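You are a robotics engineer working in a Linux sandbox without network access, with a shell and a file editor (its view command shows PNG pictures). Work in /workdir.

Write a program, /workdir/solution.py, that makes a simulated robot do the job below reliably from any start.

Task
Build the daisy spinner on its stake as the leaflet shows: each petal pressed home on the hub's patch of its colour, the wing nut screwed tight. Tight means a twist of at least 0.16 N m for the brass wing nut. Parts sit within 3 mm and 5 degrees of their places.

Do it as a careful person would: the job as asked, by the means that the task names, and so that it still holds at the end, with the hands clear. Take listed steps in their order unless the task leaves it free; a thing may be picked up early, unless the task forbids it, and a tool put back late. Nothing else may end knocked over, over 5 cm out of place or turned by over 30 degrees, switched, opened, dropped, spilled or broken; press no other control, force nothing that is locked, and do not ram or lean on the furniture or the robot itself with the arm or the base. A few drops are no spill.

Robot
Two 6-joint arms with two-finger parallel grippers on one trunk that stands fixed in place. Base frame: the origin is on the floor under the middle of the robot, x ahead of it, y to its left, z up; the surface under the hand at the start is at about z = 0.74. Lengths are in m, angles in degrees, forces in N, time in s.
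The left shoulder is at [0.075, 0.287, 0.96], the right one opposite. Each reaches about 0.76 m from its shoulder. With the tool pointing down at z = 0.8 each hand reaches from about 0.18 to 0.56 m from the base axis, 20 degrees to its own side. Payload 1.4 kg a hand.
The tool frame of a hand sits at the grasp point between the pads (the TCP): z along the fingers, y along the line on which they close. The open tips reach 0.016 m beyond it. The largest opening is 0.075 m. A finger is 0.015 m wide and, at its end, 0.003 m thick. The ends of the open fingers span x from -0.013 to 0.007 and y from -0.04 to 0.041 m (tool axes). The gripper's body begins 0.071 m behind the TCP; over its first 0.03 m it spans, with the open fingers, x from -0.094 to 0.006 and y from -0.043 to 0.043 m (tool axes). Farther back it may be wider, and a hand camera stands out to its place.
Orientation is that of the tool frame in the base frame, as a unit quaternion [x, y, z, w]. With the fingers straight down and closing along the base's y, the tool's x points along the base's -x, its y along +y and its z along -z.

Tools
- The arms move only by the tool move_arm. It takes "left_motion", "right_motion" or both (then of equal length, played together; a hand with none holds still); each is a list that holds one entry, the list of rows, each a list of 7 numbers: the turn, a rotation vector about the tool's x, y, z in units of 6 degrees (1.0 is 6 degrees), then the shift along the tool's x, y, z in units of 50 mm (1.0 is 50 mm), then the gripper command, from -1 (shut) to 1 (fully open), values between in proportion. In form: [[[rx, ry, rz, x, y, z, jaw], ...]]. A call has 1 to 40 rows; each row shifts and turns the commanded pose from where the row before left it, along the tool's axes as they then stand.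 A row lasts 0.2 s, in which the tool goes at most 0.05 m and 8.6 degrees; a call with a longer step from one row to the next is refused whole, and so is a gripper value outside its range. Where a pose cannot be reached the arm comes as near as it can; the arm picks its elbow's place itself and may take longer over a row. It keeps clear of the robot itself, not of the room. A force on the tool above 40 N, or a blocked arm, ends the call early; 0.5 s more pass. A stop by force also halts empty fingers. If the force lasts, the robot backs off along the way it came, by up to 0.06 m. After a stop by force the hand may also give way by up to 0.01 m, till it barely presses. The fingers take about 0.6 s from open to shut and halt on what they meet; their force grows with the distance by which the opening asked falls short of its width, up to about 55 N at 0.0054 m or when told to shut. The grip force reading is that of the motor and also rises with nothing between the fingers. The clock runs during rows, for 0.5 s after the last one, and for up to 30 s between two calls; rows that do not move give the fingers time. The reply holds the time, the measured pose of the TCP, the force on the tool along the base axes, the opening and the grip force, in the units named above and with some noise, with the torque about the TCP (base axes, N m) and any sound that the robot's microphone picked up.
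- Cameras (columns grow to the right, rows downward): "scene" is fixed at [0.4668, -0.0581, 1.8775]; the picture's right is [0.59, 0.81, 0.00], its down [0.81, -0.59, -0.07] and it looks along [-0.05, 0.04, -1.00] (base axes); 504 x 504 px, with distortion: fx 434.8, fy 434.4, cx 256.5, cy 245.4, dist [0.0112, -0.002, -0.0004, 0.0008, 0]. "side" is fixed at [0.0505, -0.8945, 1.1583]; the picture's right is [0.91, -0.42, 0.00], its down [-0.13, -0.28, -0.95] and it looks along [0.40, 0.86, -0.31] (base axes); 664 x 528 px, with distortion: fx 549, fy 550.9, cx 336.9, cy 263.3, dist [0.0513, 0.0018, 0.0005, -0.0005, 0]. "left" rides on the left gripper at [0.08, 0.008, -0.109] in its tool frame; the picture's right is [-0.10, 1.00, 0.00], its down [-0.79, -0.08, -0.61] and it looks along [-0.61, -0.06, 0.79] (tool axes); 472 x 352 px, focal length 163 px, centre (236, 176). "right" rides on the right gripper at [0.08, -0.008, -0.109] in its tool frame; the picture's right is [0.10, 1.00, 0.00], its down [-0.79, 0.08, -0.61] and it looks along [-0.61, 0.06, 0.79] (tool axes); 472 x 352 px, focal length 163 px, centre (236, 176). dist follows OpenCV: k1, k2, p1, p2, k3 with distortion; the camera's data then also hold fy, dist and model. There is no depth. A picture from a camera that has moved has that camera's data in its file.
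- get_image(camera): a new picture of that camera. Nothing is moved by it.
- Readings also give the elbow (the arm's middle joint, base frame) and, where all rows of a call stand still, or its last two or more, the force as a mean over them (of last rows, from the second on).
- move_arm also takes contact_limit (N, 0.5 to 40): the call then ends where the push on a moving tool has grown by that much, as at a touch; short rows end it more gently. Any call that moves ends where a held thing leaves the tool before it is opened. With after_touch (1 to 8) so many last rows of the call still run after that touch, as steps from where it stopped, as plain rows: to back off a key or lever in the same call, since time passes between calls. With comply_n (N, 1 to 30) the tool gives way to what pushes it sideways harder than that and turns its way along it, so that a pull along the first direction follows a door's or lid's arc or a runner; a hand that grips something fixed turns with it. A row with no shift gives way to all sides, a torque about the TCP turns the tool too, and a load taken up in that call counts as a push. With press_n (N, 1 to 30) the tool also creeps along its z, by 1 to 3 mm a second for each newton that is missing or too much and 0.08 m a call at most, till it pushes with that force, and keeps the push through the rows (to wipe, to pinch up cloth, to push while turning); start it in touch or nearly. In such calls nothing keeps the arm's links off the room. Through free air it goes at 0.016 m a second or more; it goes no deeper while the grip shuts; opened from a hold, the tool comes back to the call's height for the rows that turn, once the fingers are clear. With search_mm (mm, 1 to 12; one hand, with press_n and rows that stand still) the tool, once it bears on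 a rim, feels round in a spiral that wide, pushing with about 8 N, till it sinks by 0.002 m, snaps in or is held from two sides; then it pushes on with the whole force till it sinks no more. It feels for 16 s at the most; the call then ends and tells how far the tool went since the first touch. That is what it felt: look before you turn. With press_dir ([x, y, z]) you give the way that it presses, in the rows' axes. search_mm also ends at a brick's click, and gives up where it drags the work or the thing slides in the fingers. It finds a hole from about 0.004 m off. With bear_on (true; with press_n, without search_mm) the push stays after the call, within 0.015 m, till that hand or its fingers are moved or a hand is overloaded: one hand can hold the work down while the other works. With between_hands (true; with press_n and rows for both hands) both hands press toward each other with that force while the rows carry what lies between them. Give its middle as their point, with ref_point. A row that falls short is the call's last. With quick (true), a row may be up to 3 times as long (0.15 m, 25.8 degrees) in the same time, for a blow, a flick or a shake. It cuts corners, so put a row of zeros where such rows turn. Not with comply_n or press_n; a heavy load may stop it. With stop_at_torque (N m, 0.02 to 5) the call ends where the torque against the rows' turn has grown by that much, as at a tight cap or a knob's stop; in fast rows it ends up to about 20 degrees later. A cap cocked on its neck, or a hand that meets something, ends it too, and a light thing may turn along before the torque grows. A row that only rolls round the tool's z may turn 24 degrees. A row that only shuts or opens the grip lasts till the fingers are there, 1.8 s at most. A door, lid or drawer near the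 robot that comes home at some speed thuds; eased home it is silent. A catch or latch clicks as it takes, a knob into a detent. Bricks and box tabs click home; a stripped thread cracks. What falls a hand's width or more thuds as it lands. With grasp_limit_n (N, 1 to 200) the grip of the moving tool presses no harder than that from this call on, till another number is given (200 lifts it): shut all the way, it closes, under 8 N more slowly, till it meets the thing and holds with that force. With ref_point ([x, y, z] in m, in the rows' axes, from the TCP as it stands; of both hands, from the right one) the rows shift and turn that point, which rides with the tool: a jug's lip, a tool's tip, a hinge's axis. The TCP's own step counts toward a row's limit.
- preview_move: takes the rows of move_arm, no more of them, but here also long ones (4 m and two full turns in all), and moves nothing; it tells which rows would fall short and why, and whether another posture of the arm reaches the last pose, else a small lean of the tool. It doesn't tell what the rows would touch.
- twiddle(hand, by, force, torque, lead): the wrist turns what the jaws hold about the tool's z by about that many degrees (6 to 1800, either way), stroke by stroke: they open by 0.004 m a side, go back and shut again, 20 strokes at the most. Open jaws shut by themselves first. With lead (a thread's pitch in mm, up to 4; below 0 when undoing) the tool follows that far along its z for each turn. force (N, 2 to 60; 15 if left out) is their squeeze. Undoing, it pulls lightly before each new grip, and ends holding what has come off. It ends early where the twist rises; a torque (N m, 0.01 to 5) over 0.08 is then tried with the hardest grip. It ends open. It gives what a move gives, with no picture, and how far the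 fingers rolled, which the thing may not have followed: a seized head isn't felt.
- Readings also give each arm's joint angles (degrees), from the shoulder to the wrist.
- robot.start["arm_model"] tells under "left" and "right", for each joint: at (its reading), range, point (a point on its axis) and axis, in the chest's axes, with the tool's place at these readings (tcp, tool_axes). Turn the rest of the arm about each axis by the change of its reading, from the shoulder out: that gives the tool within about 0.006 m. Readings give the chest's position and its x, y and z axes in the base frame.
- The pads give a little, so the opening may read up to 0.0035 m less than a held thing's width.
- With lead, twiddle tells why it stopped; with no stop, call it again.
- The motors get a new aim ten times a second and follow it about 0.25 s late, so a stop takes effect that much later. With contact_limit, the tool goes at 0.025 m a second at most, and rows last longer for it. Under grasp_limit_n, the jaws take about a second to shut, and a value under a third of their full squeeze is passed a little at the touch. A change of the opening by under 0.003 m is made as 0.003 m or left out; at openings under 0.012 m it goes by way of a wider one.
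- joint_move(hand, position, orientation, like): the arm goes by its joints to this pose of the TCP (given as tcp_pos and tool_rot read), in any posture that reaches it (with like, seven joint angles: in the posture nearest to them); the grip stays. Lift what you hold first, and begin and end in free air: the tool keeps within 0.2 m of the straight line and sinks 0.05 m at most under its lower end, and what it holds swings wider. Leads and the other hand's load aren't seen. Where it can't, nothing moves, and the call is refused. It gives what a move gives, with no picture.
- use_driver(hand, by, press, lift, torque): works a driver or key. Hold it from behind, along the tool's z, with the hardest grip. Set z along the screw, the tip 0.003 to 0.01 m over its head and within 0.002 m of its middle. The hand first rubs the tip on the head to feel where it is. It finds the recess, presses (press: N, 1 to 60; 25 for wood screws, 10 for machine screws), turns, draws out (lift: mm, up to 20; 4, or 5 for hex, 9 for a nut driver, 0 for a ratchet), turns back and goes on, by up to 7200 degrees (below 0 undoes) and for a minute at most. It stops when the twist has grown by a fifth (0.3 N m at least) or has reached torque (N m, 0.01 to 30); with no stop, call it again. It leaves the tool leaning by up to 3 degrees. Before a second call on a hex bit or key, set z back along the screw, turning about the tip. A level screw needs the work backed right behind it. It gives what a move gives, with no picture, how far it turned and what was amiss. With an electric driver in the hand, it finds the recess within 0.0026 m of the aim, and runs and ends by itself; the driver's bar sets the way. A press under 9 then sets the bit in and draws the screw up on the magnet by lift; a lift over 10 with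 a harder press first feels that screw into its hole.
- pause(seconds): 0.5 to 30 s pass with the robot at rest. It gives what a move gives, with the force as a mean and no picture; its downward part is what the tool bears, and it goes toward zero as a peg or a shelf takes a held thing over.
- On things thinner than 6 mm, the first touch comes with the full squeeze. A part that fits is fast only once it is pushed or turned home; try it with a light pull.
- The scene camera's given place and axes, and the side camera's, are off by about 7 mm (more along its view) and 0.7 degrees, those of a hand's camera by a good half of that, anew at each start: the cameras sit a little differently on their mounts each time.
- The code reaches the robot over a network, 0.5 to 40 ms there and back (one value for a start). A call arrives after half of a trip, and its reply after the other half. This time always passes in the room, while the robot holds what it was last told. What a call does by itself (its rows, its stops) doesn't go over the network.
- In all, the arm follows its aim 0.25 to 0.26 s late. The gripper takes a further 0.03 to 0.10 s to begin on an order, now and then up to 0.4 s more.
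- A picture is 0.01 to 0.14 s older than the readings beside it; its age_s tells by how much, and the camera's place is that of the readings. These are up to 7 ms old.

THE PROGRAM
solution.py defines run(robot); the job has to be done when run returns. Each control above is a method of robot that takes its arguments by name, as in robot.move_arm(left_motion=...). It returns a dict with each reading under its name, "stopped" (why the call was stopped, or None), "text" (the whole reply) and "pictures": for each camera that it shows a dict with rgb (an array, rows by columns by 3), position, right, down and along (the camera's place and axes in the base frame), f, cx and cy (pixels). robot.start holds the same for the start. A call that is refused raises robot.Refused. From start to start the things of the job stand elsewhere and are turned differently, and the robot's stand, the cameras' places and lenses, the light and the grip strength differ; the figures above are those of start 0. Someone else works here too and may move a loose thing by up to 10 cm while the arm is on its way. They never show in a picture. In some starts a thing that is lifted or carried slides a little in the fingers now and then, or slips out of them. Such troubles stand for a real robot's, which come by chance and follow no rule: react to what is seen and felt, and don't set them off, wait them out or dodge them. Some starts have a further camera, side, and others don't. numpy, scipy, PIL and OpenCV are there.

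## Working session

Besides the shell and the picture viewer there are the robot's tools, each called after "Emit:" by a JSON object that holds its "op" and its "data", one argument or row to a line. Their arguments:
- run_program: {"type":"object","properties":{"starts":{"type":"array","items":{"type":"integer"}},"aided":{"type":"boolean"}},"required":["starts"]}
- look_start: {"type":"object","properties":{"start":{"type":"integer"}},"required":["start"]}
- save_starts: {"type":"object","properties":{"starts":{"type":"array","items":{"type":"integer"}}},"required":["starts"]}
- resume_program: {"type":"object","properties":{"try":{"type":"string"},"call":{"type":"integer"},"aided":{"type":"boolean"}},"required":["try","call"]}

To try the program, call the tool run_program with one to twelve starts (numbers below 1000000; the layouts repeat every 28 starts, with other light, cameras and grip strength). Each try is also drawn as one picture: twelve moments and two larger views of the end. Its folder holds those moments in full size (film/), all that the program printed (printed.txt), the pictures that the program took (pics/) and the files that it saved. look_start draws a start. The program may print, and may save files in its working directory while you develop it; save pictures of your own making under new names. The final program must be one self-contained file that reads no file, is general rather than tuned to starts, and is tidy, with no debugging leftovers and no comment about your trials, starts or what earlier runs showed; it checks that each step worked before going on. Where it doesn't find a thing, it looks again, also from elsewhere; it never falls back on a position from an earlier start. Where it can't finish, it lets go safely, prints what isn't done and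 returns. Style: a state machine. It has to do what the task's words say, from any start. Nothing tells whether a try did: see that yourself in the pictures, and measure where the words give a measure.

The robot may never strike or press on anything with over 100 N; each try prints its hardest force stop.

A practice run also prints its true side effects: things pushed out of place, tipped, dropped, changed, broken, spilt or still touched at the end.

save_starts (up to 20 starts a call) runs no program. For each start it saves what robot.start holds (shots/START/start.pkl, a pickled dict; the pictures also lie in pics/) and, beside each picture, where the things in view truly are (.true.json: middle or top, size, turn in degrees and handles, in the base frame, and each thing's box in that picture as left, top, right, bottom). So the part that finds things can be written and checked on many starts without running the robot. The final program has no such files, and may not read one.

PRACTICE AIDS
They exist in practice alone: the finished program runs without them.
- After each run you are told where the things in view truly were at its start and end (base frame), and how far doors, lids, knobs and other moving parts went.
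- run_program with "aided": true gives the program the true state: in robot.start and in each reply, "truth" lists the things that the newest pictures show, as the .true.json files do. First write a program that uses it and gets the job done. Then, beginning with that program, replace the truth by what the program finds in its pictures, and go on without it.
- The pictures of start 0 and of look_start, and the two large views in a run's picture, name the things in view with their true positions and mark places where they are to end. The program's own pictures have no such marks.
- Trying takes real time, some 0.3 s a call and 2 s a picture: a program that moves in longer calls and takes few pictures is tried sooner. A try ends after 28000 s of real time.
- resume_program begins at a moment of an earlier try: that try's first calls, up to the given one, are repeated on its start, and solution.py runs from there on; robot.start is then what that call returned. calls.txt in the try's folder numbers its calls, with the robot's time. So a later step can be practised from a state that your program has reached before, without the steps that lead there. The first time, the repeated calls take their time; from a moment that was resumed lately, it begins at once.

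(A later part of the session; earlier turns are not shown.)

```bash
cd /workdir && cat src/m_job.py && cat dev/dev.sh dev/build.sh dev/lg.sh
```

```text
# ------------------------------------------------------- the state machine

SWEEP = ((0.27, 0.1), (0.3, 0.33), (0.5, 0.35), (0.62, 0.12))
MOST_STEPS, MOST_SETBACKS, MOST_HANDLINGS, MOST_STROKES = 600, 15, 35, 45


class Job:
    """Each state is a method that does one step, checks it and returns the next state."""

    def __init__(self, robot):
        self.robot, self.scene = robot, Scene()
        self.spinner = Spinner(self.scene)
        self.hands = Builder(robot, self.scene, self.spinner)
        self.part, self.aside, self.over, self.plan = None, False, False, None
        self.failed, self.waiting, self.moved_aside = [], [], []
        self.setbacks, self.handlings, self.strokes = 0, 0, 0
        self.tight, self.just_searched = False, False

    def run(self):
        state = self.wake
        for _ in range(MOST_STEPS):
            state = self.step(state)
            if state is None:
                break
        for state in (self.hands.leave_nut, self.put_away, self.put_away, self.hands.lay_down, self.hands.park):
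            self.step(state)
        self.report()

    def step(self, state):
        try:
            return state()
        except (Setback, self.robot.Refused, ValueError, LookupError, cv2.error) as trouble:
            print(f'{state.__name__}: {trouble}')
            self.setbacks += 1
            return self.recover if self.setbacks <= MOST_SETBACKS else None

    # getting ready

    def wake(self):
        for arm in self.hands.arms:
            arm.find_mount()
            arm.jump(parking_place(arm))
        return self.find_stake

    def find_stake(self):
        self.hands.park()
        picture = self.hands.overview()
        self.scene.find_stand([picture])
        for pictures in self.sweep(lambda: 'stake' in self.scene.places):
            self.scene.find_stand(pictures)
        if 'stake' not in self.scene.places:
            raise Setback('the stake was not found')
        self.scene.find_table(picture)
        self.scene.survey(LOOSE, [picture])
        self.scene.find_table(picture)
        return self.calibrate

    def calibrate(self):
        for arm in self.hands.arms:
            if arm.table_colour is None:
                self.hands.use(arm)
                self.hands.calibrate()
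        return self.search if self.missing() or self.setbacks else self.choose

    def sweep(self, enough):
        """Views of one part of the table after the other with the hands' cameras, till there have been enough."""
        for arm in self.hands.arms:
            for x, y in SWEEP:
                if not enough():
                    self.hands.use(arm)
                    yield self.hands.views(ring(0.05, 0, 6) + (x, y * SIDES[arm.side], TABLE), (0.26, 0.32), 2)

    def missing(self):
        return [name for name in self.spinner.loose if name not in self.scene.places]

    def search(self):
        """Looks for missing things from above, and then with each hand's camera."""
        self.hands.park()
        self.scene.places.pop('something', None)
        picture = self.hands.overview()
        self.scene.survey(self.spinner.loose, [picture])
        self.just_searched = True
        for pictures in self.sweep(lambda: not self.missing()):
            self.scene.survey(self.missing(), pictures)
        self.scene.find_table(picture)
        if self.spinner.due in self.missing():
            raise Setback(f'the {self.spinner.due} was not found')
        return self.choose

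    # deciding

    def choose(self):
        due = self.spinner.due
        if due is None:
            return None if self.tight else self.run_nut
        if due not in self.scene.places:
            return self.search
        if due in PATCHES and abs(self.spinner.turn_needed(due)) > 8 * DEG:
            return self.turn_hub
        self.part, self.aside, self.waiting = due, False, []
        if due == 'hub':
            for name in sorted((name for name in ORDER[1:] if name in self.scene.places), key=self.distance):
                if self.moved_aside.count(name) < 3 and self.under_rotor(name):
                    self.part, self.aside = name, True
                    break
        return self.study

    def middle(self, name):
        return apply(self.scene.places[name], SHAPES[name].middle)

    def distance(self, name):
        """How far a part is from the nearer arm."""
        return min(arm.distance(self.middle(name)) for arm in self.hands.arms)

    def under_rotor(self, name):
        """Whether a part could no longer be picked up once the parts before it are built in."""
        T, places = self.scene.places[name], self.scene.without(*ORDER)
        if np.linalg.norm(self.middle(name) - self.spinner.axle(0)) > 0.28:
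            return False
        rotor = {'hub': self.spinner.hub_for(name)} if name == ORDER[1] else {'rotor': places['stake']}
        if Relief(rotor).depths(T[None], cloud_of(name), ((4, -10),))[0, 0] > 0:
            return True
        return not Route(name, overturned(name, T), self.hands.arms, {**places, **rotor}).can_take(T)

    def route(self, *without):
        fence = self.scene.off_table.copy()
        for name in self.waiting:
            if name in self.scene.places:
                fence |= np.linalg.norm(CELL_PLACES - self.middle(name)[:2], axis=2) < 0.1
        return Route(self.part, self.over, self.hands.arms, self.scene.without(self.part, *without), fence,
                     self.spinner.goals(self.part), self.spinner.outlook(self.part), self.failed)

    def study(self):
        """Looks closely at the chosen part and at what lies around it."""
        name, hands, T = self.part, self.hands, self.scene.places[self.part]
        middle = self.middle(name)
        hands.use(min(hands.arms, key=lambda arm: arm.distance(middle) - 0.07 * (arm is hands.arm)))
        pictures = hands.views(apply(T, cloud_of(name)[::len(cloud_of(name)) // 12]), (0.19, 0.23, 0.28), 2, [name])
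        self.scene.update(name, pictures, thorough=True)
        if name not in self.scene.places:
            return self.search
        if np.linalg.norm(self.middle(name) - middle) > 0.04:
            return self.choose
        near = {other: self.scene.places[other] for other in self.scene.near(name, middle, 0.14) if other in self.spinner.loose}
        self.scene.survey(near, pictures)
        if not self.just_searched and any(other not in self.scene.places for other in near):
            return self.search
        self.scene.places.update({**near, **self.scene.places})
        self.just_searched = False
        return self.decide

    def best_step(self, *without):
        """The cost, the state and the plan of the best way to take or slide the part, were some things not there."""
        T, route = self.scene.places[self.part], self.route(*without)
        cost, *plan = route.best_take(T, self.aside)
        if cost > 3 * REGRIP:
            sliding, arm, tools, by, grip = route.best_slide(T)
            if np.isfinite(sliding):
                sliding += REGRIP + min(route.best_take(at_rest(self.part, by @ T), self.aside)[0], 15 * REGRIP)
                if sliding < cost:
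                    return sliding, self.slide, (arm, tools, by, grip)
        return cost, self.take, plan

    def decide(self):
        """Plans to take or slide the part, or first to clear away another that hinders this."""
        name = self.part
        self.over = overturned(name, self.scene.places[name])
        self.handlings += 1
        if self.handlings > MOST_HANDLINGS:
            print(f'the {self.spinner.due} could not be brought to the spinner')
            return None
        near = [other for other in self.scene.near(name, self.middle(name), 0.14) if other in ORDER and other in self.spinner.loose
                and other not in self.waiting and self.moved_aside.count(other) < 5]
        near.sort(key=lambda other: np.linalg.norm(self.middle(other) - self.middle(name)))
        hindrance = next((other for other in near if covers(other, name, self.scene.places)), None)
        if hindrance is None:
            cost, state, self.plan = self.best_step()
            if cost > 4.5 * REGRIP and near and self.best_step(*near)[0] < cost - 2.5 * REGRIP:
                hindrance = next((other for other in near[:3] if self.best_step(other)[0] < cost - 2.5 * REGRIP), near[0])
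            elif np.isfinite(cost):
                return state
            else:
                raise Setback(f'there is no way to get hold of the {name}')
        self.waiting.append(name)
        self.part, self.aside = hindrance, True
        return self.study

    # moving parts

    def slide(self):
        arm, tools, by, grip = self.plan
        self.failed.append((arm, tools[0]))
        self.hands.use(arm)
        self.hands.slide(self.part, tools, by, grip)
        return self.study

    def take(self):
        arm, grip, stance = self.plan
        self.failed.append((arm, stance @ grip.pose))
        self.hands.use(arm)
        self.scene.ribs[self.part] = SLIGHT if self.over else -SLIGHT
        self.hands.take(self.part, grip, stance)
        self.failed.pop()
        return self.carry

    def carry(self):
        """Goes on to build the held part in, or sets it down where it can be taken better."""
        hands, route = self.hands, self.route()
        grip = replace(hands.grip, pose=inv(hands.held), width=max(hands.grip.width, hands.arm.width))
        try:
            drop, rest = route.best_put(hands.arm, grip, self.aside or not hands.square)
        except Setback:
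            grip, hands.held = hands.grip, inv(hands.grip.pose)
            drop, rest = route.best_put(hands.arm, grip, True)
        self.failed.append((hands.arm, drop @ grip.pose))
        if rest is None:
            self.plan = drop[:3, :3]
            return self.build_petal if self.part in PATCHES else self.build_on_axle
        done = hands.set_down(drop, rest)
        self.failed.pop()
        if not done:
            return self.carry
        if self.over and not overturned(self.part, rest):
            self.scene.ribs[self.part] = -SLIGHT
        self.moved_aside.append(self.part)
        return self.search if 'something' in self.scene.places else self.choose

    # building

    def built(self, seat):
        self.spinner.built.append(self.part)
        self.setbacks, self.handlings, self.failed = 0, 0, []
        print(f'the {self.part} is on')
        self.hands.let_go(seat)

    def build_on_axle(self):
        hands = self.hands
        self.built(hands.start_nut(self.plan) if self.part == 'nut' else hands.thread_on(self.plan))
        if self.part != 'nut':
            self.spinner.track([hands.arm.look()])
        return self.choose

    def turn_hub(self):
        hands, by = self.hands, self.spinner.turn_needed(self.spinner.due)
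        hands.use(min(hands.arms, key=lambda arm: hands.pushing_strokes(arm, np.clip(by, -1.7, 1.7))[0] + 2 * (arm is not hands.arm)))
        hands.arm.opening = 0.0
        hands.look_at_spinner()
        by = self.spinner.turn_needed(self.spinner.due)
        if abs(by) > 8 * DEG:
            hands.turn_hub(np.clip(by, -1.7, 1.7))
        return self.choose

    def build_petal(self):
        hands, snaps = self.hands, self.hands.arm.snaps
        try:
            hands.press_petal(hands.seat_petal(), snaps)
        finally:
            if hands.arm.snaps > snaps:
                self.built(hands.seat())
        if hands.part is not None:
            self.scene.ribs[self.part] = 1.2
            raise Setback(f'the {self.part} petal did not snap home; it may be upside down')
        self.spinner.track([hands.arm.look()])
        return self.choose

    def run_nut(self):
        hands = self.hands
        if hands.nut_pitch is None:
            _, arm, *self.plan = max(((min(high - low, 195 * DEG) - 0.5 * pitch, arm, pitch, low, high) for arm in hands.arms
                                      for pitch, (low, high) in hands.yaw_ranges(arm).items()), key=lambda option: option[0])
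            hands.use(arm)
        self.strokes += 1
        if self.strokes > MOST_STROKES:
            print('the nut does not come home')
            return None
        return self.tighten if hands.run_nut(*self.plan) else self.run_nut

    def tighten(self):
        hands = self.hands
        hands.see_nut()
        options = hands.tightening_grips()
        if options:
            _, arm, pitch, yaw, low = min(options, key=lambda option: option[0])
            if arm is not hands.arm:
                hands.leave_nut()
                hands.use(arm)
            self.tight = hands.tighten_nut(pitch, yaw, low) > TIGHT_TWIST
        hands.leave_nut()
        return self.choose

    # troubles, and the end

    def recover(self):
        """Gets the hand free and goes on from what is known."""
        hands = self.hands
        if 'stake' not in self.scene.places:
            return self.find_stake
        if hands.arm is not None:
            hands.leave_nut()
            if hands.part is not None:
                hands.arm.wait(2.0)
            if not hands.holding():
                hands.part = None
            if hands.part is None and hands.arm.opening == 0 and hands.arm.width > 0.004:
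                hands.arm.grip(hands.arm.width + 0.008)
            hands.get_clear()
        if hands.part is not None:
            self.aside = True
            return self.carry
        if hands.nut_missed >= 3 and 'nut' in self.spinner.built:
            self.spinner.built.remove('nut')
            del self.scene.places['nut']
        return self.calibrate

    def put_away(self):
        """Sets down what is still held at the end."""
        if self.hands.holding():
            self.aside = True
            self.hands.get_clear()
            self.carry()

    def report(self):
        missing = [name for name in ORDER if name not in self.spinner.built]
        if missing:
            print('not done: not built in are', ', '.join(missing))
        elif not self.tight:
            print('not done: the wing nut is not tight')
        else:
            print('the daisy spinner is built')


def run(robot):
    Job(robot).run()
#!/bin/bash
echo "exec(open('/workdir/dev/r.py').read())" > /workdir/solution.py; [ -n "$1" ] && echo "$1" >> /workdir/solution.py; cd /workdir; python3 -c "exec(open('solution.py').read())"
#!/bin/bash
# concatenates src into solution.py
cd /workdir; python3 - <<'P'
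import glob
open('solution.py','w').write('\n\n\n'.join(open(f).read().strip('\n') for f in sorted(glob.glob('src/*.py')))+'\n')
P
python3 -c "exec(open('/workdir/solution.py').read())" && wc -l solution.py
#!/bin/bash
# lg.sh run from to [grep -v pattern]: log lines between two call numbers
awk -v a=$2 -v b=$3 '{ if (match($0,/^== [0-9]+/)) n=substr($0,4,RLENGTH-3)+0; else if (match($0,/\[[0-9]+\]/)) n=substr($0,RSTART+1,RLENGTH-2)+0; if (n>=a && n<=b) print }' /workdir/runs/$1/log.txt | grep -v "${4:-^\$}" | sed 's/  */ /g; s/\[ /[/g' | cut -c1-${W:-170}
```

```bash
cd /workdir && cat src/f_arm.py && cat src/i_body.py
```

```text
# ---------------------------------------------------------------- the arms

STIFFNESS = np.array([80.0, 80, 80, 10, 10, 10])
STICKING = np.radians([0.22, 0.75, 0.45, 0.35, 0.35, 0.35])
WIDEST = 0.075
MOUNTS = {'left': untwist(np.array([-0.4965, -0.5473, 1.6016, 0.08, 0.0079, -0.1092])),
          'right': untwist(np.array([-0.5335, -0.4837, 1.4155, 0.08, -0.0079, -0.1088]))}
# joint offsets, shift of the arm's foot, play in the turret
USUAL_ERROR = np.r_[np.zeros(9), 0.12 * DEG]
ERROR_SPREAD = np.r_[np.radians([1.0, 0.7, 0.7, 3, 3, 3]), 0.015, 0.015, 0.012, 0.08 * DEG]


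class Setback(Exception):
    """A step did not go as planned."""


class Arm:
    """One arm. Poses are true ones: the readings' errors are learnt from the hand's camera."""

    def __init__(self, robot, side):
        self.robot, self.side = robot, side
        self.error, self.mount, self.sightings = USUAL_ERROR.copy(), MOUNTS[side], []
        self.table_colour, self.stretch = None, 0.0
        self.slack, self.bias, self.lead = 0.0, np.zeros(6), np.zeros(6)
        self.joints, self.snaps = None, 0
        self.take(robot.start)
        self.command, self.adrift, self.opening = self.read_pose, False, WIDEST

    def take(self, reply):
        side = self.side
        self.reply = reply
        self.snaps += 'snap' in str(reply.get('heard', ''))
        self.read_pose = pose(Rotation.from_quat(reply[side + '_tool_rot']).as_matrix(), reply[side + '_tcp_pos'])
        self.width = reply[side + '_gripper_width']
        self.force = np.array(reply.get(side + '_mean force', reply[side + '_wrist_force']))
        self.moment = np.array(reply[side + '_moment'])
        angles, k = np.radians(reply[side + '_joint angles']), SIDES[side]
        q = np.array([-k * angles[0], angles[1], angles[3] - 90 * DEG, angles[4],
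                      k * (angles[5] - 90 * DEG), -k * angles[6]])
        weights = np.r_[[1.0] * 3, [4.0] * 3]
        miss = twist(inv(forward(side, q)) @ self.read_pose) * weights
        J = jacobian(side, q) * weights[:, None]
        q += np.linalg.solve(J.T @ J + np.eye(6), J.T @ miss)
        if self.joints is not None:
            self.slack = float(np.clip(self.slack + (q[0] - self.joints[0]) / max(self.error[9], 0.03 * DEG), -1, 1))
        self.joints = q

    def true_pose(self, q, slack, error=None):
        error = self.error if error is None else error
        q = q + error[:6]
        q[0] -= slack * error[9]
        return shift(*error[6:9]) @ forward(self.side, q)

    @property
    def pose(self):
        return self.true_pose(self.joints, self.slack)

    def solve(self, T):
        """The joint readings at which the tool truly is at T."""
        return inverse(self.side, shift(*-self.error[6:9]) @ T) - self.error[:6]

    def room(self, q):
        """How far the joints are from their nearest limit. The elbow must stay bent, as it reads and as it truly is."""
        spare = (LONGEST_SPAN - span_of(q) - self.stretch * np.cos(q[..., 0])) * DEG / (1.5 * MM)
        return np.nan_to_num(np.minimum(np.minimum(q - LOW, HIGH - q).min(-1), spare), nan=-1.0)

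    def distance(self, points):
        """How far points are from the turret's axis."""
        return np.linalg.norm(points[..., :2] - TURRET[:2] * (1, SIDES[self.side]), axis=-1)

    def reaches(self, T, spare=0.0):
        return self.room(self.solve(T)) > spare * DEG

    # seeing

    def look(self):
        data = self.robot.get_image(camera=self.side)['pictures'][self.side]
        blockers = [(hand_shape_seen(self.width), inv(self.mount))]
        picture = Picture(data, self.pose @ self.mount, blockers, self.table_colour)
        picture.joints, picture.slack = self.joints, self.slack
        return picture

    def find_mount(self):
        """Finds where the camera sits on the hand, from the outline of the fingers."""
        picture = self.look()
        picture.blockers = []
        shape, expected = fingers_shape(self.width), self.pose @ self.mount @ inv(MOUNTS[self.side])
        T, _ = fit(shape, expected, [picture], leeway(0.3, 0.3, 4, 4), COARSE + FINE)
        self.mount = inv(T) @ picture.pose
        return likeness(shape, T, picture)[0]

    def learn(self, picture, seen, firmness, truly):
        """Corrects the readings' errors by a thing that was seen at one pose and is known to be at another."""
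        doubt = np.linalg.inv(firmness) + np.linalg.inv(leeway(0.15, 0.12, 0.4, 0.4))
        weights = np.linalg.inv(np.linalg.cholesky(doubt))
        self.sightings.append((picture.joints, picture.slack, self.mount @ inv(picture.pose) @ seen, inv(truly), weights))

        def misses(error):
            return np.array([w @ twist(back @ self.true_pose(q, slack, error) @ held)
                             for q, slack, held, back, w in self.sightings])

        for _ in range(3):
            now = misses(self.error)
            J = np.stack([(misses(self.error + 1e-3 * step) - now) / 1e-3 for step in np.diag(ERROR_SPREAD)], 2)
            trust = 1 / np.sqrt(1 + np.sum(now ** 2, 1) / 24) if len(now) > 3 else np.ones(len(now))
            J, now = (J * trust[:, None, None]).reshape(-1, 10), (now * trust[:, None]).ravel()
            off = (self.error - USUAL_ERROR) / ERROR_SPREAD
            self.error = self.error - ERROR_SPREAD * np.linalg.solve(J.T @ J + np.eye(10), J.T @ now + off)
        self.stretch = max(0.0, (forward(self.side, HOME) - forward(self.side, HOME + self.error[:6]))[0, 3])

    # moving

    def rows(self, commands):
        rows, at = [], self.command
        for T in commands:
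            distance, angle = gap(at, T)
            count = max(1, math.ceil(max(distance / 0.048, angle / (8.3 * DEG))))
            for step in [between(at, T, (i + 1) / count) for i in range(count)]:
                move = twist(inv(at) @ step)
                rows.append([float(v) for v in np.r_[move[:3] / (6 * DEG), move[3:] / 0.05, 2 * self.opening / WIDEST - 1]])
                at = step
        return rows

    def play(self, commands, **options):
        """Sends commanded poses, one to a row."""
        rows = self.rows(commands)
        self.command = commands[-1]
        for first in range(0, len(rows), 40):
            reply = self.robot.move_arm(**{self.side + '_motion': [rows[first:first + 40]]}, **options)
            self.take(reply)
            if reply['stopped']:
                self.command, self.lead = self.read_pose, np.zeros(6)
                raise Setback(f"the {self.side} arm was {reply['stopped']}")
            if 'out of reach' in reply['text']:
                # The robot's own aim has fallen short as well, and is only roughly known till the next jump.
                self.command, self.adrift = forward(self.side, self.joints + self.lead + self.bias), True
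                raise Setback(f'the {self.side} arm fell short')

    def jump(self, command):
        """Lets the robot find its own way to a commanded pose, through free air."""
        self.take(self.robot.joint_move(hand=self.side, position=command[:3, 3].tolist(),
                                        orientation=Rotation.from_matrix(command[:3, :3]).as_quat().tolist()))
        self.command, self.adrift = command, False

    def commands(self, way, force=None, torque=None):
        """The commands that take the soft, sticking joints along a way while the tool pushes."""
        commands, at = [], self.joints.copy()
        at[0] -= self.slack * self.error[9]
        for q in way:
            going = abs(q - at) > 0.03 * DEG
            self.lead = np.where(going, np.sign(q - at) * (STICKING + np.eye(6)[0] * self.error[9]), self.lead)
            at = np.where(going, q, at)
            aim = q + self.lead + self.bias
            if force is not None:
                R = self.true_pose(q, 0)[:3, :3]
                wrench = np.r_[R.T @ (np.zeros(3) if torque is None else torque), R.T @ force]
                aim = aim + jacobian(self.side, q + self.error[:6]).T @ wrench / STIFFNESS
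            commands.append(forward(self.side, np.clip(aim, LOW - 2.5 * DEG, HIGH + 2.5 * DEG)))
        return commands

    def follow(self, way, free=True, **options):
        """Goes along a list of joint readings; in free air it learns how the joints hang."""
        self.play(self.commands(list(way) + [way[-1]]), **options)
        if free:
            wanted = way[-1] + np.eye(6)[0] * self.slack * self.error[9]
            self.bias = np.clip(self.bias + 0.4 * np.clip(wanted - self.joints, -0.6 * DEG, 0.6 * DEG), -2 * DEG, 2 * DEG)

    def line(self, T, pace, start=None):
        """The joint readings along a straight line, at this pace in m/s."""
        start = self.pose if start is None else start
        distance, angle = gap(start, T)
        count = max(1, math.ceil(max(distance, 0.2 * angle) / (0.2 * pace)))
        way = [self.solve(between(start, T, (i + 1) / count)) for i in range(count)]
        if self.room(np.array(way)).min() < min(-1.5 * DEG, self.room(self.joints) - 0.5 * DEG):
            raise Setback(f'the {self.side} arm cannot reach along that line')
        return way

    def move(self, T, pace=0.1, free=True):
        self.follow(self.line(T, pace), free)

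    def settle(self, T, within=0.6 * MM):
        """Goes to a pose in free air, and tries again while the joints stick short of it."""
        for _ in range(4):
            self.move(T, 0.04)
            if np.linalg.norm((apply(self.pose, TIP * Z) - apply(T, TIP * Z)) * (1, 1, 0.4)) < within:
                break

    def push(self, poses, force):
        """Pushes with a force while it goes through some poses, one to a row, unless that is beyond the arm."""
        commands = self.commands([self.solve(T) for T in poses], force)
        if self.allowed(commands):
            self.play(commands)

    def wait(self, seconds):
        """Stands still, which gives the fingers time to shut on nothing."""
        self.play([self.command] * round(seconds / 0.2))

    def arc(self, goal, start=None):
        """The joint readings of an even swing of all joints."""
        start = self.joints if start is None else start
        count = max(1, math.ceil(abs(goal - start) @ (0.45, 0.4, 0.3, 0.2, 0.2, 0.15) / 0.055),
                    math.ceil(abs(goal - start).max() / (7 * DEG)))
        return [start + (goal - start) * (i + 1) / count for i in range(count)]

    def allowed(self, commands):
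        """Whether the robot will follow some commands, as far as its joints and its own body are concerned."""
        return 'fall short' not in self.robot.preview_move(**{self.side + '_motion': [self.rows(commands)[:40]]})['text']

    def grip(self, opening, force=None):
        """Moves the fingers. A part that shifts between them may halt them once."""
        self.opening = float(np.clip(opening, 0, WIDEST))
        options = {} if force is None else {'grasp_limit_n': force}
        try:
            self.play([self.command], **options)
        except Setback:
            self.play([self.command], **options)


def hand_shape_seen(opening):
    """What the hand's camera sees of the hand."""
    shape = Shape()
    for side in (-1, 1):
        shape.loft(*finger_sections(side, opening))
    return shape.box(-95, 8, -46, 46, -101, -61).drum(36, -200, -101, 8, (-44, 0)).done()


# ------------------------------------------------- both arms in the room

# The hand's yaw, pitch and roll (degrees), and the camera's distance, for the views from which an arm learns its errors.
LESSONS = ((0, 10, 0, 0.28), (70, 0, 0, 0.24), (-70, 0, 0, 0.24), (0, 30, 0, 0.22),
           (90, -10, -25, 0.23), (-90, -10, 25, 0.23), (30, 20, 0, 0.21))


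def gaze(R, point, distance):
    """The tool's pose with these axes at which its camera has a clear view of a point."""
    return pose(R, point - R @ (EYE + distance * SIGHT))


def parking_place(arm):
    k = SIDES[arm.side]
    return pose(tool_pose(k * 60 * DEG, 0)[:3, :3], (0.2, k * 0.55, 0.97))


class Body:
    """The two arms, of which one works while the other is parked, and the part that the working one holds."""

    def __init__(self, robot, scene):
        self.robot, self.scene = robot, scene
        self.arms = [Arm(robot, side) for side in SIDES]
        self.arm = None
        self.part, self.held = None, None

    def relief(self, *without):
        return Relief(self.scene.without(self.part, *without))

    def load(self):
        return None if self.part is None else apply(self.held, cloud_of(self.part))

    def rise(self, height=HOVER):
        """Lifts the hand straight up as far as it reaches, or else draws it up and back."""
        arm = self.arm
        for part in (1, 0.7, 0.4):
            goal = shift(z=part * height) @ arm.pose
            if arm.reaches(goal, -1):
                return arm.move(goal, 0.06)
        arm.follow(arm.arc(raised(arm.side, arm.joints, 0.6 * height, 0.002)), free=False)

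    def get_clear(self):
        """Lifts the hand till there is room all round it and its load."""
        for _ in range(3):
            if self.relief().lack(self.arm.pose[None], (self.arm.width,), (PASSING,), self.load())[0, 0] > 0:
                self.rise(0.035)

    def swing(self, goal):
        """Takes the working arm to a posture by a way that touches nothing."""
        arm = self.arm
        if arm.room(goal) < -1 * DEG:
            raise Setback(f'the {arm.side} arm cannot take that posture')
        for _ in range(2):
            for way in ways(arm, self.relief(), goal, self.load())[:4]:
                if arm.allowed([forward(arm.side, q) for q in way]):
                    arm.follow(way)
                    return arm.jump(arm.command) if arm.adrift else None
            self.get_clear()
            arm.grip(arm.opening)
        raise Setback(f'there is no free way for the {arm.side} arm')

    def go(self, T):
        self.swing(self.arm.solve(T))

    def park(self):
        if self.arm is not None:
            self.swing(inverse(self.arm.side, parking_place(self.arm)))
        self.arm = None

    def use(self, arm):
        """Makes an arm the working one."""
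        if self.arm is not arm:
            self.park()
        self.arm = arm

    def overview(self):
        """The fixed camera's picture."""
        data = self.robot.get_image(camera='scene')['pictures']['scene']
        return Picture(data, camera_pose(data))

    def views(self, points, distances, count, without=()):
        """Pictures of some points on the table, from directions well apart."""
        arm, middle = self.arm, points.mean(0)
        options = [(gaze(leaning(arm, middle, lean, yaw), middle, distance), 20 * distance)
                   for distance in distances for lean in (-15, 0, 15, 30, 45, 58) for yaw in range(-90, 91, 30)]
        poses, costs = (np.array(column) for column in zip(*options))
        free = arm.reaches(poses, 6) & (self.relief().lack(poses, (arm.width, arm.opening), (PASSING,))[:, 0] < 0)
        poses, costs = poses[free], costs[free]
        eyes = (poses @ arm.mount)[:, :3, 3]
        for shape, T in self.scene.shapes('robot', *without):
            if np.linalg.norm(apply(T, shape.middle) - middle) < shape.radius + 0.1:
                costs += [5 * shape.hides(eye, apply(inv(T), points)).mean() for eye in apply(inv(T), eyes)]
        sights = unit(eyes - middle)
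        costs += 2 * (1 - sights[:, 2])
        pictures = []
        for _ in range(count + 4):
            if len(pictures) == count or not np.isfinite(costs).any():
                break
            k = (costs + 0.25 * abs(arm.solve(poses) - arm.joints).max(1)).argmin()
            costs[k] = np.inf
            try:
                self.go(poses[k])
            except Setback:
                continue
            pictures.append(arm.look())
            costs += 4 * np.maximum(0, 1 - np.arccos(np.clip(sights @ sights[k], -1, 1)) / (45 * DEG))
        return pictures

    def calibrate(self):
        """Learns the working arm's errors from views of the cradle, and returns these views."""
        arm, cradle = self.arm, self.scene.places['cradle']
        point, pictures = apply(cradle, (-0.04, 0, 0.02)), []
        for *angles, distance in LESSONS:
            for lean in (0, 10, 20, 30):
                try:
                    self.go(gaze(leaning(arm, point, lean, *angles), point, distance))
                    break
                except Setback:
                    continue
            picture = arm.look()
            pictures.append(picture)
            options = []
            for _, T in search(SHAPES[STAND], [cradle @ turn(Z, yaw * DEG) for yaw in (-8, -4, 0, 4, 8)], picture,
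                               0.06 if len(arm.sightings) < 3 else 0.02)[:2]:
                T = fit(SHAPES[STAND], T, [picture], leeway(4, 4, 15, 15), COARSE)[0]
                T, firmness = fit(SHAPES['cradle'], T, [picture], leeway(4, 4, 15, 15), FINE, [(SHAPES['stake'], T)])
                options.append((likeness(SHAPES['cradle'], T, picture, [(SHAPES['stake'], T)])[0], T, firmness))
            score, T, firmness = max(options, key=lambda option: option[0], default=(0, None, None))
            if score > 0.5:
                arm.learn(picture, T, firmness, cradle)
        if len(arm.sightings) < 4:
            raise Setback(f'the {arm.side} camera did not see the cradle well enough')
        arm.table_colour = np.median([picture.table_colour for picture in pictures], axis=0)
        for picture in pictures:
            picture.pose = arm.true_pose(picture.joints, picture.slack) @ arm.mount
        return pictures
```

```bash
cd /workdir && cat src/k_hands.py && sed -n 1,330p src/g_plan.py
```

```text
# ------------------------------------------------------ handling the parts

# How far a held part may be from where it is expected: turns about the tool's axes (degrees), then shifts (mm).
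HOLDS = {'petal': (2, 4, 2, 2, 0.7, 2), 'hub': (2, 3, 3, 1.5, 0.7, 2), 'centre': (2, 3, 3, 1.5, 0.7, 1.5),
         'nut': (2, 4, 4, 1.5, 0.7, 1.2)}
# Places around an aim that are tried in turn, in mm along and across the hand.
TRIES = np.array([(0, 0), (1, 0), (-1, 0), (0, 1), (0, -1), (1.4, 1.4), (-1.4, -1.4), (1.4, -1.4), (-1.4, 1.4),
                  (2.6, 0), (-2.6, 0), (0, 2.6), (0, -2.6)])


def nudged(tool, before, after):
    """A tool's pose that is moved along with a part, but not tilted."""
    change, tips = after @ inv(before), apply(tool, TIP * Z)
    return shift(*apply(change, tips)) @ turn(Z, rotvec(change[:3, :3])[2]) @ shift(*-tips) @ tool


def beside(tool, along, across):
    """A tool's pose shifted level, by some mm along and across the hand."""
    side = unit(tool[:3, 1] * (1, 1, 0))
    return shift(*(along * np.cross(Z, side) + across * side) * MM) @ tool


class Hands(Body):
    """What the working hand does with loose parts."""

    def __init__(self, robot, scene):
        super().__init__(robot, scene)
        self.grip, self.square = None, False

    def sight(self, name, T, pictures):
        """Where a part lies that the hand is coming down on."""
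        shape, fronts, planned = SHAPES[name], self.scene.fronts(name, T), self.scene.places[name]
        reaches = (4, *FINE)
        if len(pictures) == 1:
            T, reaches = (search(shape, [T], pictures[0], 0.015, fronts) or [(0, T)])[0][1], COARSE[2:] + FINE
        known = leeway(4, 5, 8, 3 if name == 'nut' else 6, shift(*shape.middle) @ pose(planned[:3, :3].T))
        T = fit(shape, T, pictures, known, reaches, fronts, shift(z=0.001) @ planned)[0]
        if self.scene.likeness(name, T, pictures)[0] < SEEN or gap(T, planned)[0] > 0.02:
            raise Setback(f'the {name} is not where it was')
        return T

    def approach(self, name, tool, opening):
        """Brings the hand just over a planned pose on a part. Returns where the part is seen, and the pictures."""
        arm, planned = self.arm, self.scene.places[name]
        arm.opening = opening
        self.go(shift(z=HOVER) @ tool)
        pictures = [arm.look()]
        T = self.sight(name, planned, pictures)
        arm.move(shift(z=0.02) @ nudged(tool, planned, T), 0.06)
        pictures.append(arm.look())
        return self.sight(name, T, pictures), pictures

    def take(self, name, grip, stance):
        arm, planned, tool = self.arm, self.scene.places[name], stance @ grip.pose
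        T, pictures = self.approach(name, tool, grip.opening)
        deeper = 0.004 * (name == 'nut' and planned[2, 2] < 0.7) + 0.4 * grip.opening * abs(tool[2, 1])
        for _ in range(3):
            aim = nudged(tool, planned, T)
            arm.move(shift(z=-deeper) @ aim, 0.025, free=False)
            pictures = [pictures[-1], arm.look()]
            T = self.sight(name, T, pictures)
            short = np.linalg.norm(apply(arm.pose, TIP * Z) - apply(aim, TIP * Z))
            if gap(nudged(tool, planned, T), aim)[0] < 0.002 and short < 0.004:
                break
        if short > 0.005:
            raise Setback(f'the fingers did not get down beside the {name}')
        lay = inv(arm.pose) @ T
        off = (apply(lay @ grip.pose, TIP * Z) - TIP * Z) * (1, 0, 1)
        arm.grip(0, grip.force)
        if not 0.6 * grip.width < arm.width < grip.opening - 0.003:
            arm.grip(grip.opening)
            raise Setback(f'the fingers missed the {name}')
        self.part, self.grip, self.held = name, grip, shift(*off) @ inv(grip.pose)
        del self.scene.places[name]
        self.rise()
        guesses = [] if self.fits() else [between(self.held, lay, part) for part in (0.5, 1)]
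        if guesses and name in PATCHES:
            guesses += [self.held @ about(BAR, rot(X * roll * DEG)) for roll in (-38, 38, -90, 90)]
        self.check_hold(arm.look(), guesses)

    def holding(self):
        return self.part is not None and self.arm.width > 1 * MM

    def fits(self):
        """Whether the fingers stand as far apart as they should in this grip."""
        return abs(self.arm.width - self.grip.width) < (1.2 if self.part in PATCHES else 3) * MM

    def held_at(self):
        return self.arm.pose @ self.held

    def carried(self):
        """The held part as something that hides other things."""
        return [(SHAPES[self.part], self.held_at())]

    def check_hold(self, picture, guesses=()):
        """Measures how the part sits in the fingers, and notes whether that is well enough to build it in."""
        if not self.holding():
            raise Setback(f'the {self.part} has slipped out of the fingers')
        shape, tool = SHAPES[self.part], self.arm.pose
        spread = np.array(HOLDS[kind_of(self.part)]) * np.repeat([DEG, MM], 3)

        def option(held, sliding, reaches):
            twisting = 1 if self.fits() else sliding
            known = firmness_in(inv(held) @ shift(z=TIP), spread * (twisting, sliding, twisting, sliding, 1, sliding))
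            T = fit(shape, tool @ held, [picture], known, reaches)[0]
            return likeness(shape, T, picture)[0] - 0.01 * sliding, inv(tool) @ T

        options = [option(self.held, 1, (4, *FINE))]
        if options[0][0] < WELL_SEEN or guesses:
            slid = [about(TIP * Z, rot(Y * pitch * DEG)) @ self.held for pitch in (0, -15, 15, -35, 35)]
            options += [option(held, 4, COARSE + FINE) for held in (*guesses, *slid)]
        score, held = max(options, key=lambda option: option[0])
        if score > 0.3:
            self.held = held
        self.square = score > 0.3 and self.fits()
        return score

    def check_square(self, picture):
        self.check_hold(picture)
        if not self.square:
            raise Setback(f'the {self.part} does not sit right in the fingers')

    def let_go(self, place):
        """Opens the fingers just enough, and takes them up and away from the part."""
        self.scene.places[self.part], self.part = place, None
        self.arm.grip(max(self.grip.release, self.arm.width + 0.006))
        self.rise()

    def set_down(self, drop, rest):
        """Sets the held part down, unless it has slid or something has come to lie at that place."""
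        arm, held = self.arm, self.held
        self.go(shift(z=HOVER) @ drop @ inv(held))
        picture = arm.look()
        self.check_hold(picture)
        if gap(held, self.held)[1] > 8 * DEG:
            return False
        tool = drop @ inv(self.held)
        fingers = apply(tool, hand_clouds(round(self.grip.release / MM))[0])
        points = np.vstack([apply(rest, cloud_of(self.part)), fingers[fingers[:, 2] < TABLE + 0.025]])
        points = np.unique(np.round(points[:, :2] / 0.004), axis=0) * 0.004
        if not self.scene.bare(np.column_stack([points, np.full(len(points), TABLE + 0.002)]), picture, self.carried()):
            return False
        arm.move(shift(z=0.012) @ tool, 0.06)
        arm.move(shift(z=-0.003) @ tool, 0.02, free=False)
        self.let_go(rest)
        return True

    def lay_down(self):
        """Lowers what is still held onto whatever lies under it, and lets go."""
        if self.holding():
            arm = self.arm
            arm.move(shift(z=self.relief().dips(apply(arm.pose, self.load())).max()) @ arm.pose, 0.03, free=False)
            self.let_go(self.held_at())

    def slide(self, name, tools, by, grip):
        """Sets the fingertips down on the table beside a part, and pushes it along or draws it by its blade."""
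        arm, planned = self.arm, self.scene.places[name]
        tools = [backed(tools[0]), *tools, backed(tools[-1])] if grip else [*tools, between(*tools[-2:], 1.5), tools[-1]]
        T = self.approach(name, tools[0], grip.opening if grip else 0.0)[0]
        tips = apply(tools[1 if grip else 0], TIP * Z)
        tools = shift(*(apply(T @ inv(planned), tips) - tips)[:2]) @ np.array(tools)

        def glide(poses, height):
            poses = shift(z=height) @ poses
            arm.follow([q for start, end in zip(poses, poses[1:]) for q in arm.line(end, 0.03, start)], free=False)

        arm.move(shift(z=-0.005) @ tools[0], 0.025, free=False)
        if arm.pose[2, 3] > tools[0][2, 3] + 0.005:
            raise Setback(f'the fingertips did not get down beside the {name}')
        self.scene.places[name] = at_rest(name, by @ planned)
        if grip:
            glide(np.array([tools[0], between(*tools[:2], 1.15)]), -0.008)
            arm.grip(0, grip.force)
            glide(tools[1:-1], 0.003)
            arm.grip(grip.opening)
        glide(tools[-2:] if grip else tools, -0.005)
        self.rise()
# ------------------------------------------------------------ room to move

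CELL, CORNER, CELLS = 0.002, np.array([-0.1, -0.8]), np.array([550, 800])
# For each grade of room, the clearance (mm) of fingers and load to the side and below, and that of the palm.
GRADES = ((0, 0, 4), (2, 0.5, 8), (4, 1, 14), (14, 16, 22))
TIGHT, FAIR, AMPLE, PASSING = range(4)
HOVER, PINCH = 0.05, 0.02
# Costs, by which plans are compared: of setting a part down to take it anew, and of working at the very end of the reach.
REGRIP, LAST_RESORT = 6.0, 30.0
# The hand camera's place in the tool's frame, and the way in which it has a clear view.
EYE, SIGHT = np.array([0.08, 0, -0.109]), np.array([-0.25, 0, 0.968])
CELL_PLACES = CORNER + CELL * (np.moveaxis(np.indices(CELLS), 0, 2) + 0.5)


def cells_of(points):
    return tuple(np.moveaxis(np.clip(((points[..., :2] - CORNER) / CELL).astype(int), 0, CELLS - 1), -1, 0))


def top_view(shape, T):
    """The height of a shape's top over the cells of the map (0 beside it), and the cells that this tile takes."""
    def span(corners):
        cells = (apply(T, corners)[:, :2] - CORNER) / CELL
        return np.clip([cells.min(0) - 1, cells.max(0) + 2], 0, CELLS).astype(int)

    first, last = span(shape.hull)
    tile = np.zeros(last - first, np.float32)
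    for planes, corners in zip(shape.pieces, shape.corners):
        (i0, j0), (i1, j1) = span(corners)
        normals = planes[:, :3] @ T[:3, :3].T
        heights = planes[:, 3] + normals @ T[:3, 3] + 0.7 * MM - CELL_PLACES[i0:i1, j0:j1] @ normals[:, :2].T
        heights /= normals[:, 2] + 1e-9
        up = normals[:, 2] + 1e-9 > 0
        top, bottom = heights[..., up].min(2), heights[..., ~up].max(2)
        part = tile[i0 - first[0]:i1 - first[0], j0 - first[1]:j1 - first[1]]
        np.maximum(part, np.where(top >= bottom, top, 0), out=part)
    return tile, np.s_[first[0]:last[0], first[1]:last[1]]


@functools.lru_cache(64)
def tile_of(name, place):
    return top_view(SHAPES[name], np.frombuffer(place).reshape(4, 4))


@functools.lru_cache(None)
def cloud_of(name):
    return SHAPES[name].cloud(5)


@functools.lru_cache(None)
def hand_clouds(*openings):
    """Points on the fingers, which move between these openings (mm), and on the palm."""
    stretches = [(opening, np.s_[:2], 3.5) for opening in set(openings)]
    stretches += [(opening, np.s_[1:4], 7) for opening in set(openings)] + [(max(openings), np.s_[3:], 11)]
    fingers = [Shape().loft(*finger_sections(side, opening * MM)[levels]).done().cloud(spacing)
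               for opening, levels, spacing in stretches for side in (-1, 1)]
    return np.vstack(fingers), palm_shape(max(openings) * MM).cloud(16)


class Relief:
    """The heights of the table and the things on it, each also widened by some margins."""

    def __init__(self, places, fence=None, floor=TABLE):
        heights = np.full(CELLS, floor, np.float32)
        if fence is not None:
            heights[fence] += 0.025
        for name, T in places.items():
            tile, cells = tile_of(name, T.tobytes())
            np.maximum(heights[cells], tile, out=heights[cells])
        self.widened = {0: heights}
        for step in range(1, 12):
            heights = cv2.dilate(heights, cv2.getStructuringElement(cv2.MORPH_CROSS if step % 2 == 0 else cv2.MORPH_RECT, (3, 3)))
            if any(2 * step in (grade[0], grade[2]) for grade in GRADES):
                self.widened[2 * step] = heights

    def dips(self, points):
        """How deep each point lies under the relief."""
        return self.widened[0][cells_of(points)] - points[:, 2]

    def depths(self, poses, points, margins):
        """How deep the points dip into the relief at each pose, for each (side, below) margin in mm."""
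        depths = np.empty((len(poses), len(margins)))
        for first in range(0, len(poses), 200):
            T = poses[first:first + 200].astype(np.float32)
            x, y, z = np.moveaxis(T[:, :3, :3] @ points.T.astype(np.float32) + T[:, :3, 3:], 1, 0)
            i, j = (np.clip(((v - np.float32(CORNER[k])) / np.float32(CELL)).astype(np.int32), 0, CELLS[k] - 1)
                    for k, v in enumerate((x, y)))
            cells = i * np.int32(CELLS[1]) + j
            for k, (side, below) in enumerate(margins):
                depths[first:first + 200, k] = (self.widened[side].ravel()[cells] - z).max(1) + below * MM
        return depths

    def lack(self, poses, openings, grades, load=None):
        """How much room the hand lacks at each pose for each grade; below 0 it has that room."""
        fingers, palm = hand_clouds(*(round(opening / MM) for opening in openings))
        fingers = fingers if load is None else np.vstack([fingers, load])
        return np.maximum(self.depths(poses, fingers, [GRADES[g][:2] for g in grades]),
                          self.depths(poses, palm, [GRADES[g][2:] * 2 for g in grades]))


ROBOT_ALONE = Relief({'robot': np.eye(4)}, floor=0.0)


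def covers(upper, lower, places):
    """Whether one thing lies or hangs over another."""
    (a, a_cells), (b, b_cells) = (tile_of(name, places[name].tobytes()) for name in (upper, lower))
    shared = [(max(p.start, q.start), min(p.stop, q.stop)) for p, q in zip(a_cells, b_cells)]
    if any(start >= stop for start, stop in shared):
        return False
    a, b = (tile[tuple(slice(start - c.start, stop - c.start) for (start, stop), c in zip(shared, cells))]
            for tile, cells in ((a, a_cells), (b, b_cells)))
    both = (a > 0) & (b > 0)
    return bool(both.sum() > 12 and np.mean(a[both] - b[both]) > 0)


def strain(arm, poses):
    """What it costs to reach poses and to hover over them: nothing with room in all joints, endless out of reach."""
    q = arm.solve(poses)
    least = np.minimum(arm.room(q), arm.room(arm.solve(shift(z=HOVER) @ poses)) + 2 * DEG) / DEG
    motor_height = poses[:, 2, 3] - poses[:, 2, :3] @ WRIST_TO_TCP + WRIST_MOTOR * np.cos(q[:, 1:4].sum(1)) - TABLE
    return np.where((least > 0.5) & (motor_height > 0.04), 4 * np.exp((3 - least) / 3.5) + LAST_RESORT * (least < 3), np.inf)


def effort(arm, relief, poses, openings):
    """What it costs to bring the hand to each of these poses from above."""
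    costs = strain(arm, poses)
    near = np.isfinite(costs)
    short = relief.lack(poses[near], openings, (TIGHT, FAIR, AMPLE)) > 0
    costs[near] += np.where(short[:, 0], np.inf, 3.0 * short[:, 1] + short[:, 2])
    # The robot keeps the hand off its own body by the readings, not by where the hand truly is.
    near = np.isfinite(costs) & (poses[:, 0, 3] + np.minimum(0, poses[:, 0, :3] @ EYE) < 0.25)
    as_read = np.array([forward(arm.side, q) for q in arm.solve(poses[near])]).reshape(-1, 4, 4)
    costs[near] += np.where(ROBOT_ALONE.lack(as_read, openings, (FAIR,))[:, 0] > 0, np.inf, 0)
    return costs


def raised(side, q, up, back):
    """The joints with the tool higher and nearer to the turret, and the wrist bent as before."""
    q = q.copy()
    goal = forward(side, q)[:3, 3] + (-back * math.cos(q[0]), -back * math.sin(q[0]), up)
    for _ in range(4):
        T = forward(side, q)
        J = T[:3, :3] @ jacobian(side, q)[3:, 1:3]
        q[1:3] += np.linalg.solve(J.T @ J + 1e-4 * np.eye(2), J.T @ (goal - T[:3, 3]))
        q[1:3] = np.clip(q[1:3], LOW[1:3] + 3 * DEG, HIGH[1:3] - 3 * DEG)
    return q


def ways(arm, relief, goal, load=None):
    """Ways from where the arm stands to a posture that touch nothing, the shortest and roomiest first."""
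    start, found = arm.joints, []
    lifts = ((0, 0), (0.03, 0), (0.07, 0.01), (0.12, 0.04), (0.06, -0.05), (0.18, 0))
    for first, second in [(a, b) for a in lifts for b in lifts if a == b or (0, 0) in (a, b)]:
        stops = [start, raised(arm.side, start, *first), raised(arm.side, goal, *second), goal]
        way = [q for a, b in zip(stops, stops[1:]) if abs(a - b).max() > 1e-3 for q in arm.arc(b, a)] or [goal]
        steps = np.array([start] + way)
        samples = np.vstack([steps[:-1] + s * np.diff(steps, axis=0) for s in (0.25, 0.5, 0.75, 1)])
        lack = relief.lack(np.array([arm.true_pose(q, 0) for q in samples]), (arm.width, arm.opening), (TIGHT, PASSING), load)
        ends = relief.lack(np.array([arm.pose, arm.true_pose(goal, 0)]), (arm.width, arm.opening), (TIGHT, PASSING), load)
        if lack[:, 0].max() <= max(0, ends[0, 0]):
            found.append((len(way) + 60 * np.maximum(lack[:, 1], 0).sum() + 1500 * max(0, lack[:, 1].max() - max(0, *ends[:, 1])), way))
            if lack[:, 1].max() <= 0 and first == second:
                break
    return [way for _, way in sorted(found, key=lambda option: option[0])]


# ------------------------------------------------------- grips and regrips

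def tool_pose(yaw, pitch, tips=(0, 0, 0)):
    """The tool's pose with its fingertips at a point. With no yaw and a positive pitch they lean ahead, along x."""
    return pose(rot(Z * yaw) @ rot(-Y * pitch) @ np.diag([-1.0, 1, -1]), tips) @ shift(-0.7 * MM, 0, -TIP)


def outward(arm, point):
    """The heading from the arm's turret to a point."""
    return heading(point - TURRET * (1, SIDES[arm.side], 1))


def leaning(arm, point, lean, yaw, pitch=0, roll=0):
    """The tool's axes, turned by some degrees from upright and then leant so that the fingers point away from the turret."""
    return (rot(Z * outward(arm, point)) @ rot(-Y * lean * DEG) @ rot(Z * yaw * DEG) @ rot(X * roll * DEG)
            @ tool_pose(0, pitch * DEG)[:3, :3])


@dataclass
class Grip:
    """A way to hold a part: the tool's pose in the part's frame, and the opening (m) before and after shutting."""
    pose: np.ndarray
    opening: float
    width: float
    force: float
    cost: float
    finishing: bool = False

    @property
    def release(self):
        return min(self.opening - 0.001, self.width + 0.0085)


# How a petal rests on the table, the right way up and overturned.
PETAL_RESTS = {False: turn(X, -13 * DEG), True: turn(Y, 2.5 * DEG) @ turn(X, 159 * DEG)}


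def overturned(name, T):
    return bool(name in PATCHES and (T @ BLADE)[2, 2] < 0)


@functools.lru_cache(None)
def grips_for(name, over=False):
    if over:
        return [replace(grip, pose=OVER @ grip.pose, finishing=grip.pose[0, 2] > 0.55 and grip.pose[0, 3] < 0.01)
                for grip in grips_for(name)]
    grips = []

    def add(T, opening, width, *rest):
        fingers, palm = (SHAPES[name].distance(apply(T, cloud)).min() for cloud in hand_clouds(opening))
        if fingers > 1 * MM and palm > 5 * MM:
            grips.append(Grip(T, opening * MM, width * MM, *rest))

    def tool(yaw, pitch, *tips):
        return tool_pose(yaw * DEG, pitch * DEG, np.array(tips) * MM)

    if name == 'nut':
        for yaw in (90, 270):
            for pitch in range(-130, 131, 10):
                lean = min(abs(abs(pitch) - 90), 45) * DEG
                add(tool(yaw, pitch, 0, 0, 17) @ shift(z=(7 - 5.3 * math.sin(lean)) / math.cos(lean) * MM), 58, 45.2, 20, 0.5)
        for yaw in (0, 180):
            for pitch in (-27, -15, 0, 12, 24, 36):
                add(tool(yaw, pitch, 0, 0, 4 + abs(pitch) / 24), 31, 16.5, 30, (pitch / 25) ** 2, pitch > -20)
                for side in (0, 180):
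                    behind = 5 * math.tan((22 - pitch) * DEG) * math.cos(yaw * DEG)
                    add(turn(Z, side * DEG) @ turn(X, -90 * DEG) @ tool(yaw, pitch, -behind, -9, -4.5), 38, 15, 20, 4 + (pitch / 25) ** 2)
    elif name in PATCHES:
        for yaw in (0, 180):
            for pitch in (-25, -12, 0, 12, 24, 36, 44, 50):
                for x, opening, cost in ((1, 28, 0), (1, 22, 1.5), (13, 28, 0.3), (24, 28, 0.5), (24, 22, 2), (11, 42, 1)):
                    add(tool(yaw, pitch, x, 0, 5 + abs(pitch) / 46), opening, 13.3, 200, cost + (pitch / 35) ** 2, x == 1 and -20 < pitch < 40)
    else:
        for yaw in range(0, 360, 30):
            for pitch in (-25, -15, 0, 14, 28, 40, 48):
                if name == 'hub':
                    add(tool(yaw, pitch, 0, 0, 16 + abs(pitch) / 40), 31, 23, 30, (pitch / 30) ** 2 + (0.5 if yaw % 60 else 0), -20 < pitch < 45)
                else:
                    for opening, cost in ((70, 0), (64, 1.5)):
                        add(tool(yaw, pitch, 0, 0, 4 + abs(pitch) / 40), opening, 53.5, 30, cost + (pitch / 35) ** 2, -20 < pitch < 45)
    return grips


def backed(tools):
    """Poses of the tool that are drawn back, level, till the fingertips are clear of what they held."""
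    tools = np.array(tools)
    tools[..., :3, 3] -= 0.022 * unit(tools[..., :3, 2] * (1, 1, 0))
    return tools


@functools.lru_cache(None)
def blade_grips():
    """Grips on the faces of a lying petal's blade, with one fingertip slid under its raised edge."""
    shape, rest, grips = SHAPES[ORDER[1]], set_down(ORDER[1], PETAL_RESTS[False]), []
    fingers, steps = hand_clouds(round(PINCH / MM))[0], np.arange(0.04, 0, -0.001)
    fingers, own = fingers[fingers[:, 2] > -0.02], Relief({ORDER[1]: rest})
    for yaw in range(170, 290, 7):
        for pitch in (57, 60, 63):
            for spin in (80, 90, -90, -100):
                T = tool_pose(yaw * DEG, pitch * DEG) @ turn(Z, spin * DEG)
                tip, ahead = apply(T, (0, -0.01 * np.sign(T[2, 1]), TIP)), unit(T[:3, 2] * (1, 1, 0))
                T = shift(0.085 - tip[0], 0.009 - tip[1], TABLE + 0.0005 - apply(T, fingers)[:, 2].min()) @ T
                poses = [inv(rest) @ shift(*-step * ahead) @ T for step in steps]
                free = np.logical_and.accumulate([shape.distance(apply(P, fingers)).min() > 0.3 * MM for P in poses])
                depth = (own.dips((0.085, 0.009, TABLE + 0.001) - steps[free, None] * ahead) > 0).sum()
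                if depth >= 8:
                    grips.append(Grip(poses[free.sum() - 1], PINCH, 0.002, 7, max(2, 14 - depth)))
    return grips


def kind_of(name):
    return 'petal' if name in PATCHES else name


def set_down(name, T):
    """A pose raised or lowered till the thing stands on the table."""
    return shift(z=TABLE - apply(T, SHAPES[name].hull)[:, 2].min()) @ T


def at_rest(name, T):
    """The pose of a thing that lies on the bare table about as it does at T."""
    R, pivot = rot(Z * heading(T[:3, 0])), SHAPES[name].middle
    if name == 'nut' and T[2, 2] < 0.7:
        R = frame(T[:3, 2] * (1, 1, 0), T[:3, 0])[:3, :3]
    elif name in PATCHES:
        R, pivot = R @ PETAL_RESTS[overturned(name, T)][:3, :3], PETAL_TIP if T[2, 0] < -0.6 else pivot
    return set_down(name, pose(R, apply(T, pivot) - R @ pivot))


@functools.lru_cache(None)
def rests_for(name, over=False):
    """How a part can rest on the table, about the origin, and from which poses it settles into that (with a cost)."""
    def resting(*options):
        poses = [(set_down(name, T @ shift(-SHAPES[name].middle[0])), cost) for T, cost in options]
        return poses[0][0], poses

    if name == 'nut':
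        return [resting(*((turn(X, angle * DEG), (angle / 16) ** 2) for angle in (0, 10, -10, 19, -19, 27, -27))),
                resting((turn(X, 90 * DEG), 1))]
    if name in PATCHES:
        return [resting((PETAL_RESTS[over], 0), (turn(X, over * math.pi), 0.3))]
    return [resting((np.eye(4), 0))]


def free_frames(name, rest, relief):
    """The places and turns on the table at which a resting part has room, each with a cost if that room is scant."""
    frames = np.array([pose(rot(Z * yaw * DEG), (x, y, 0)) for x, y in free_spots(relief) for yaw in range(0, 360, 30)]).reshape(-1, 4, 4)
    crowded = relief.depths(shift(z=0.002) @ frames @ rest, cloud_of(name), ((8, 0), (14, 0))) > 0
    return zip(frames[~crowded[:, 0]], crowded[~crowded[:, 0], 1])


def topplings(name, relief):
    """Poses in which a petal stands aslant on its tip so that it tips over the right way up, each with a cost."""
    rest = rests_for(name)[0][0]
    slants = [(set_down(name, shift(-SHAPES[name].middle[0]) @ about(PETAL_TIP, rot(Y * slant * DEG))), (slant / 45) ** 2)
              for slant in (50, 58, 66, 74)]
    return [(place @ T, cost + scant) for place, scant in free_frames(name, rest, relief) for T, cost in slants]


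def stances(name, T, relief, skews=(0,)):
    """The poses into which the shutting fingers can turn a part that lies at T, with a cost and whether that is sure."""
    if name == 'nut' and abs(T[2, 2]) < 0.7:
        return [(frame(T[:3, 2] * (1, 1, 0), np.cross(Z, T[:3, 2]) * np.sign(T[2, 1] + 1e-9), T[:3, 3]), 0.0, True)]
    if name not in PATCHES:
        return [(T, 0.0, True)]
```

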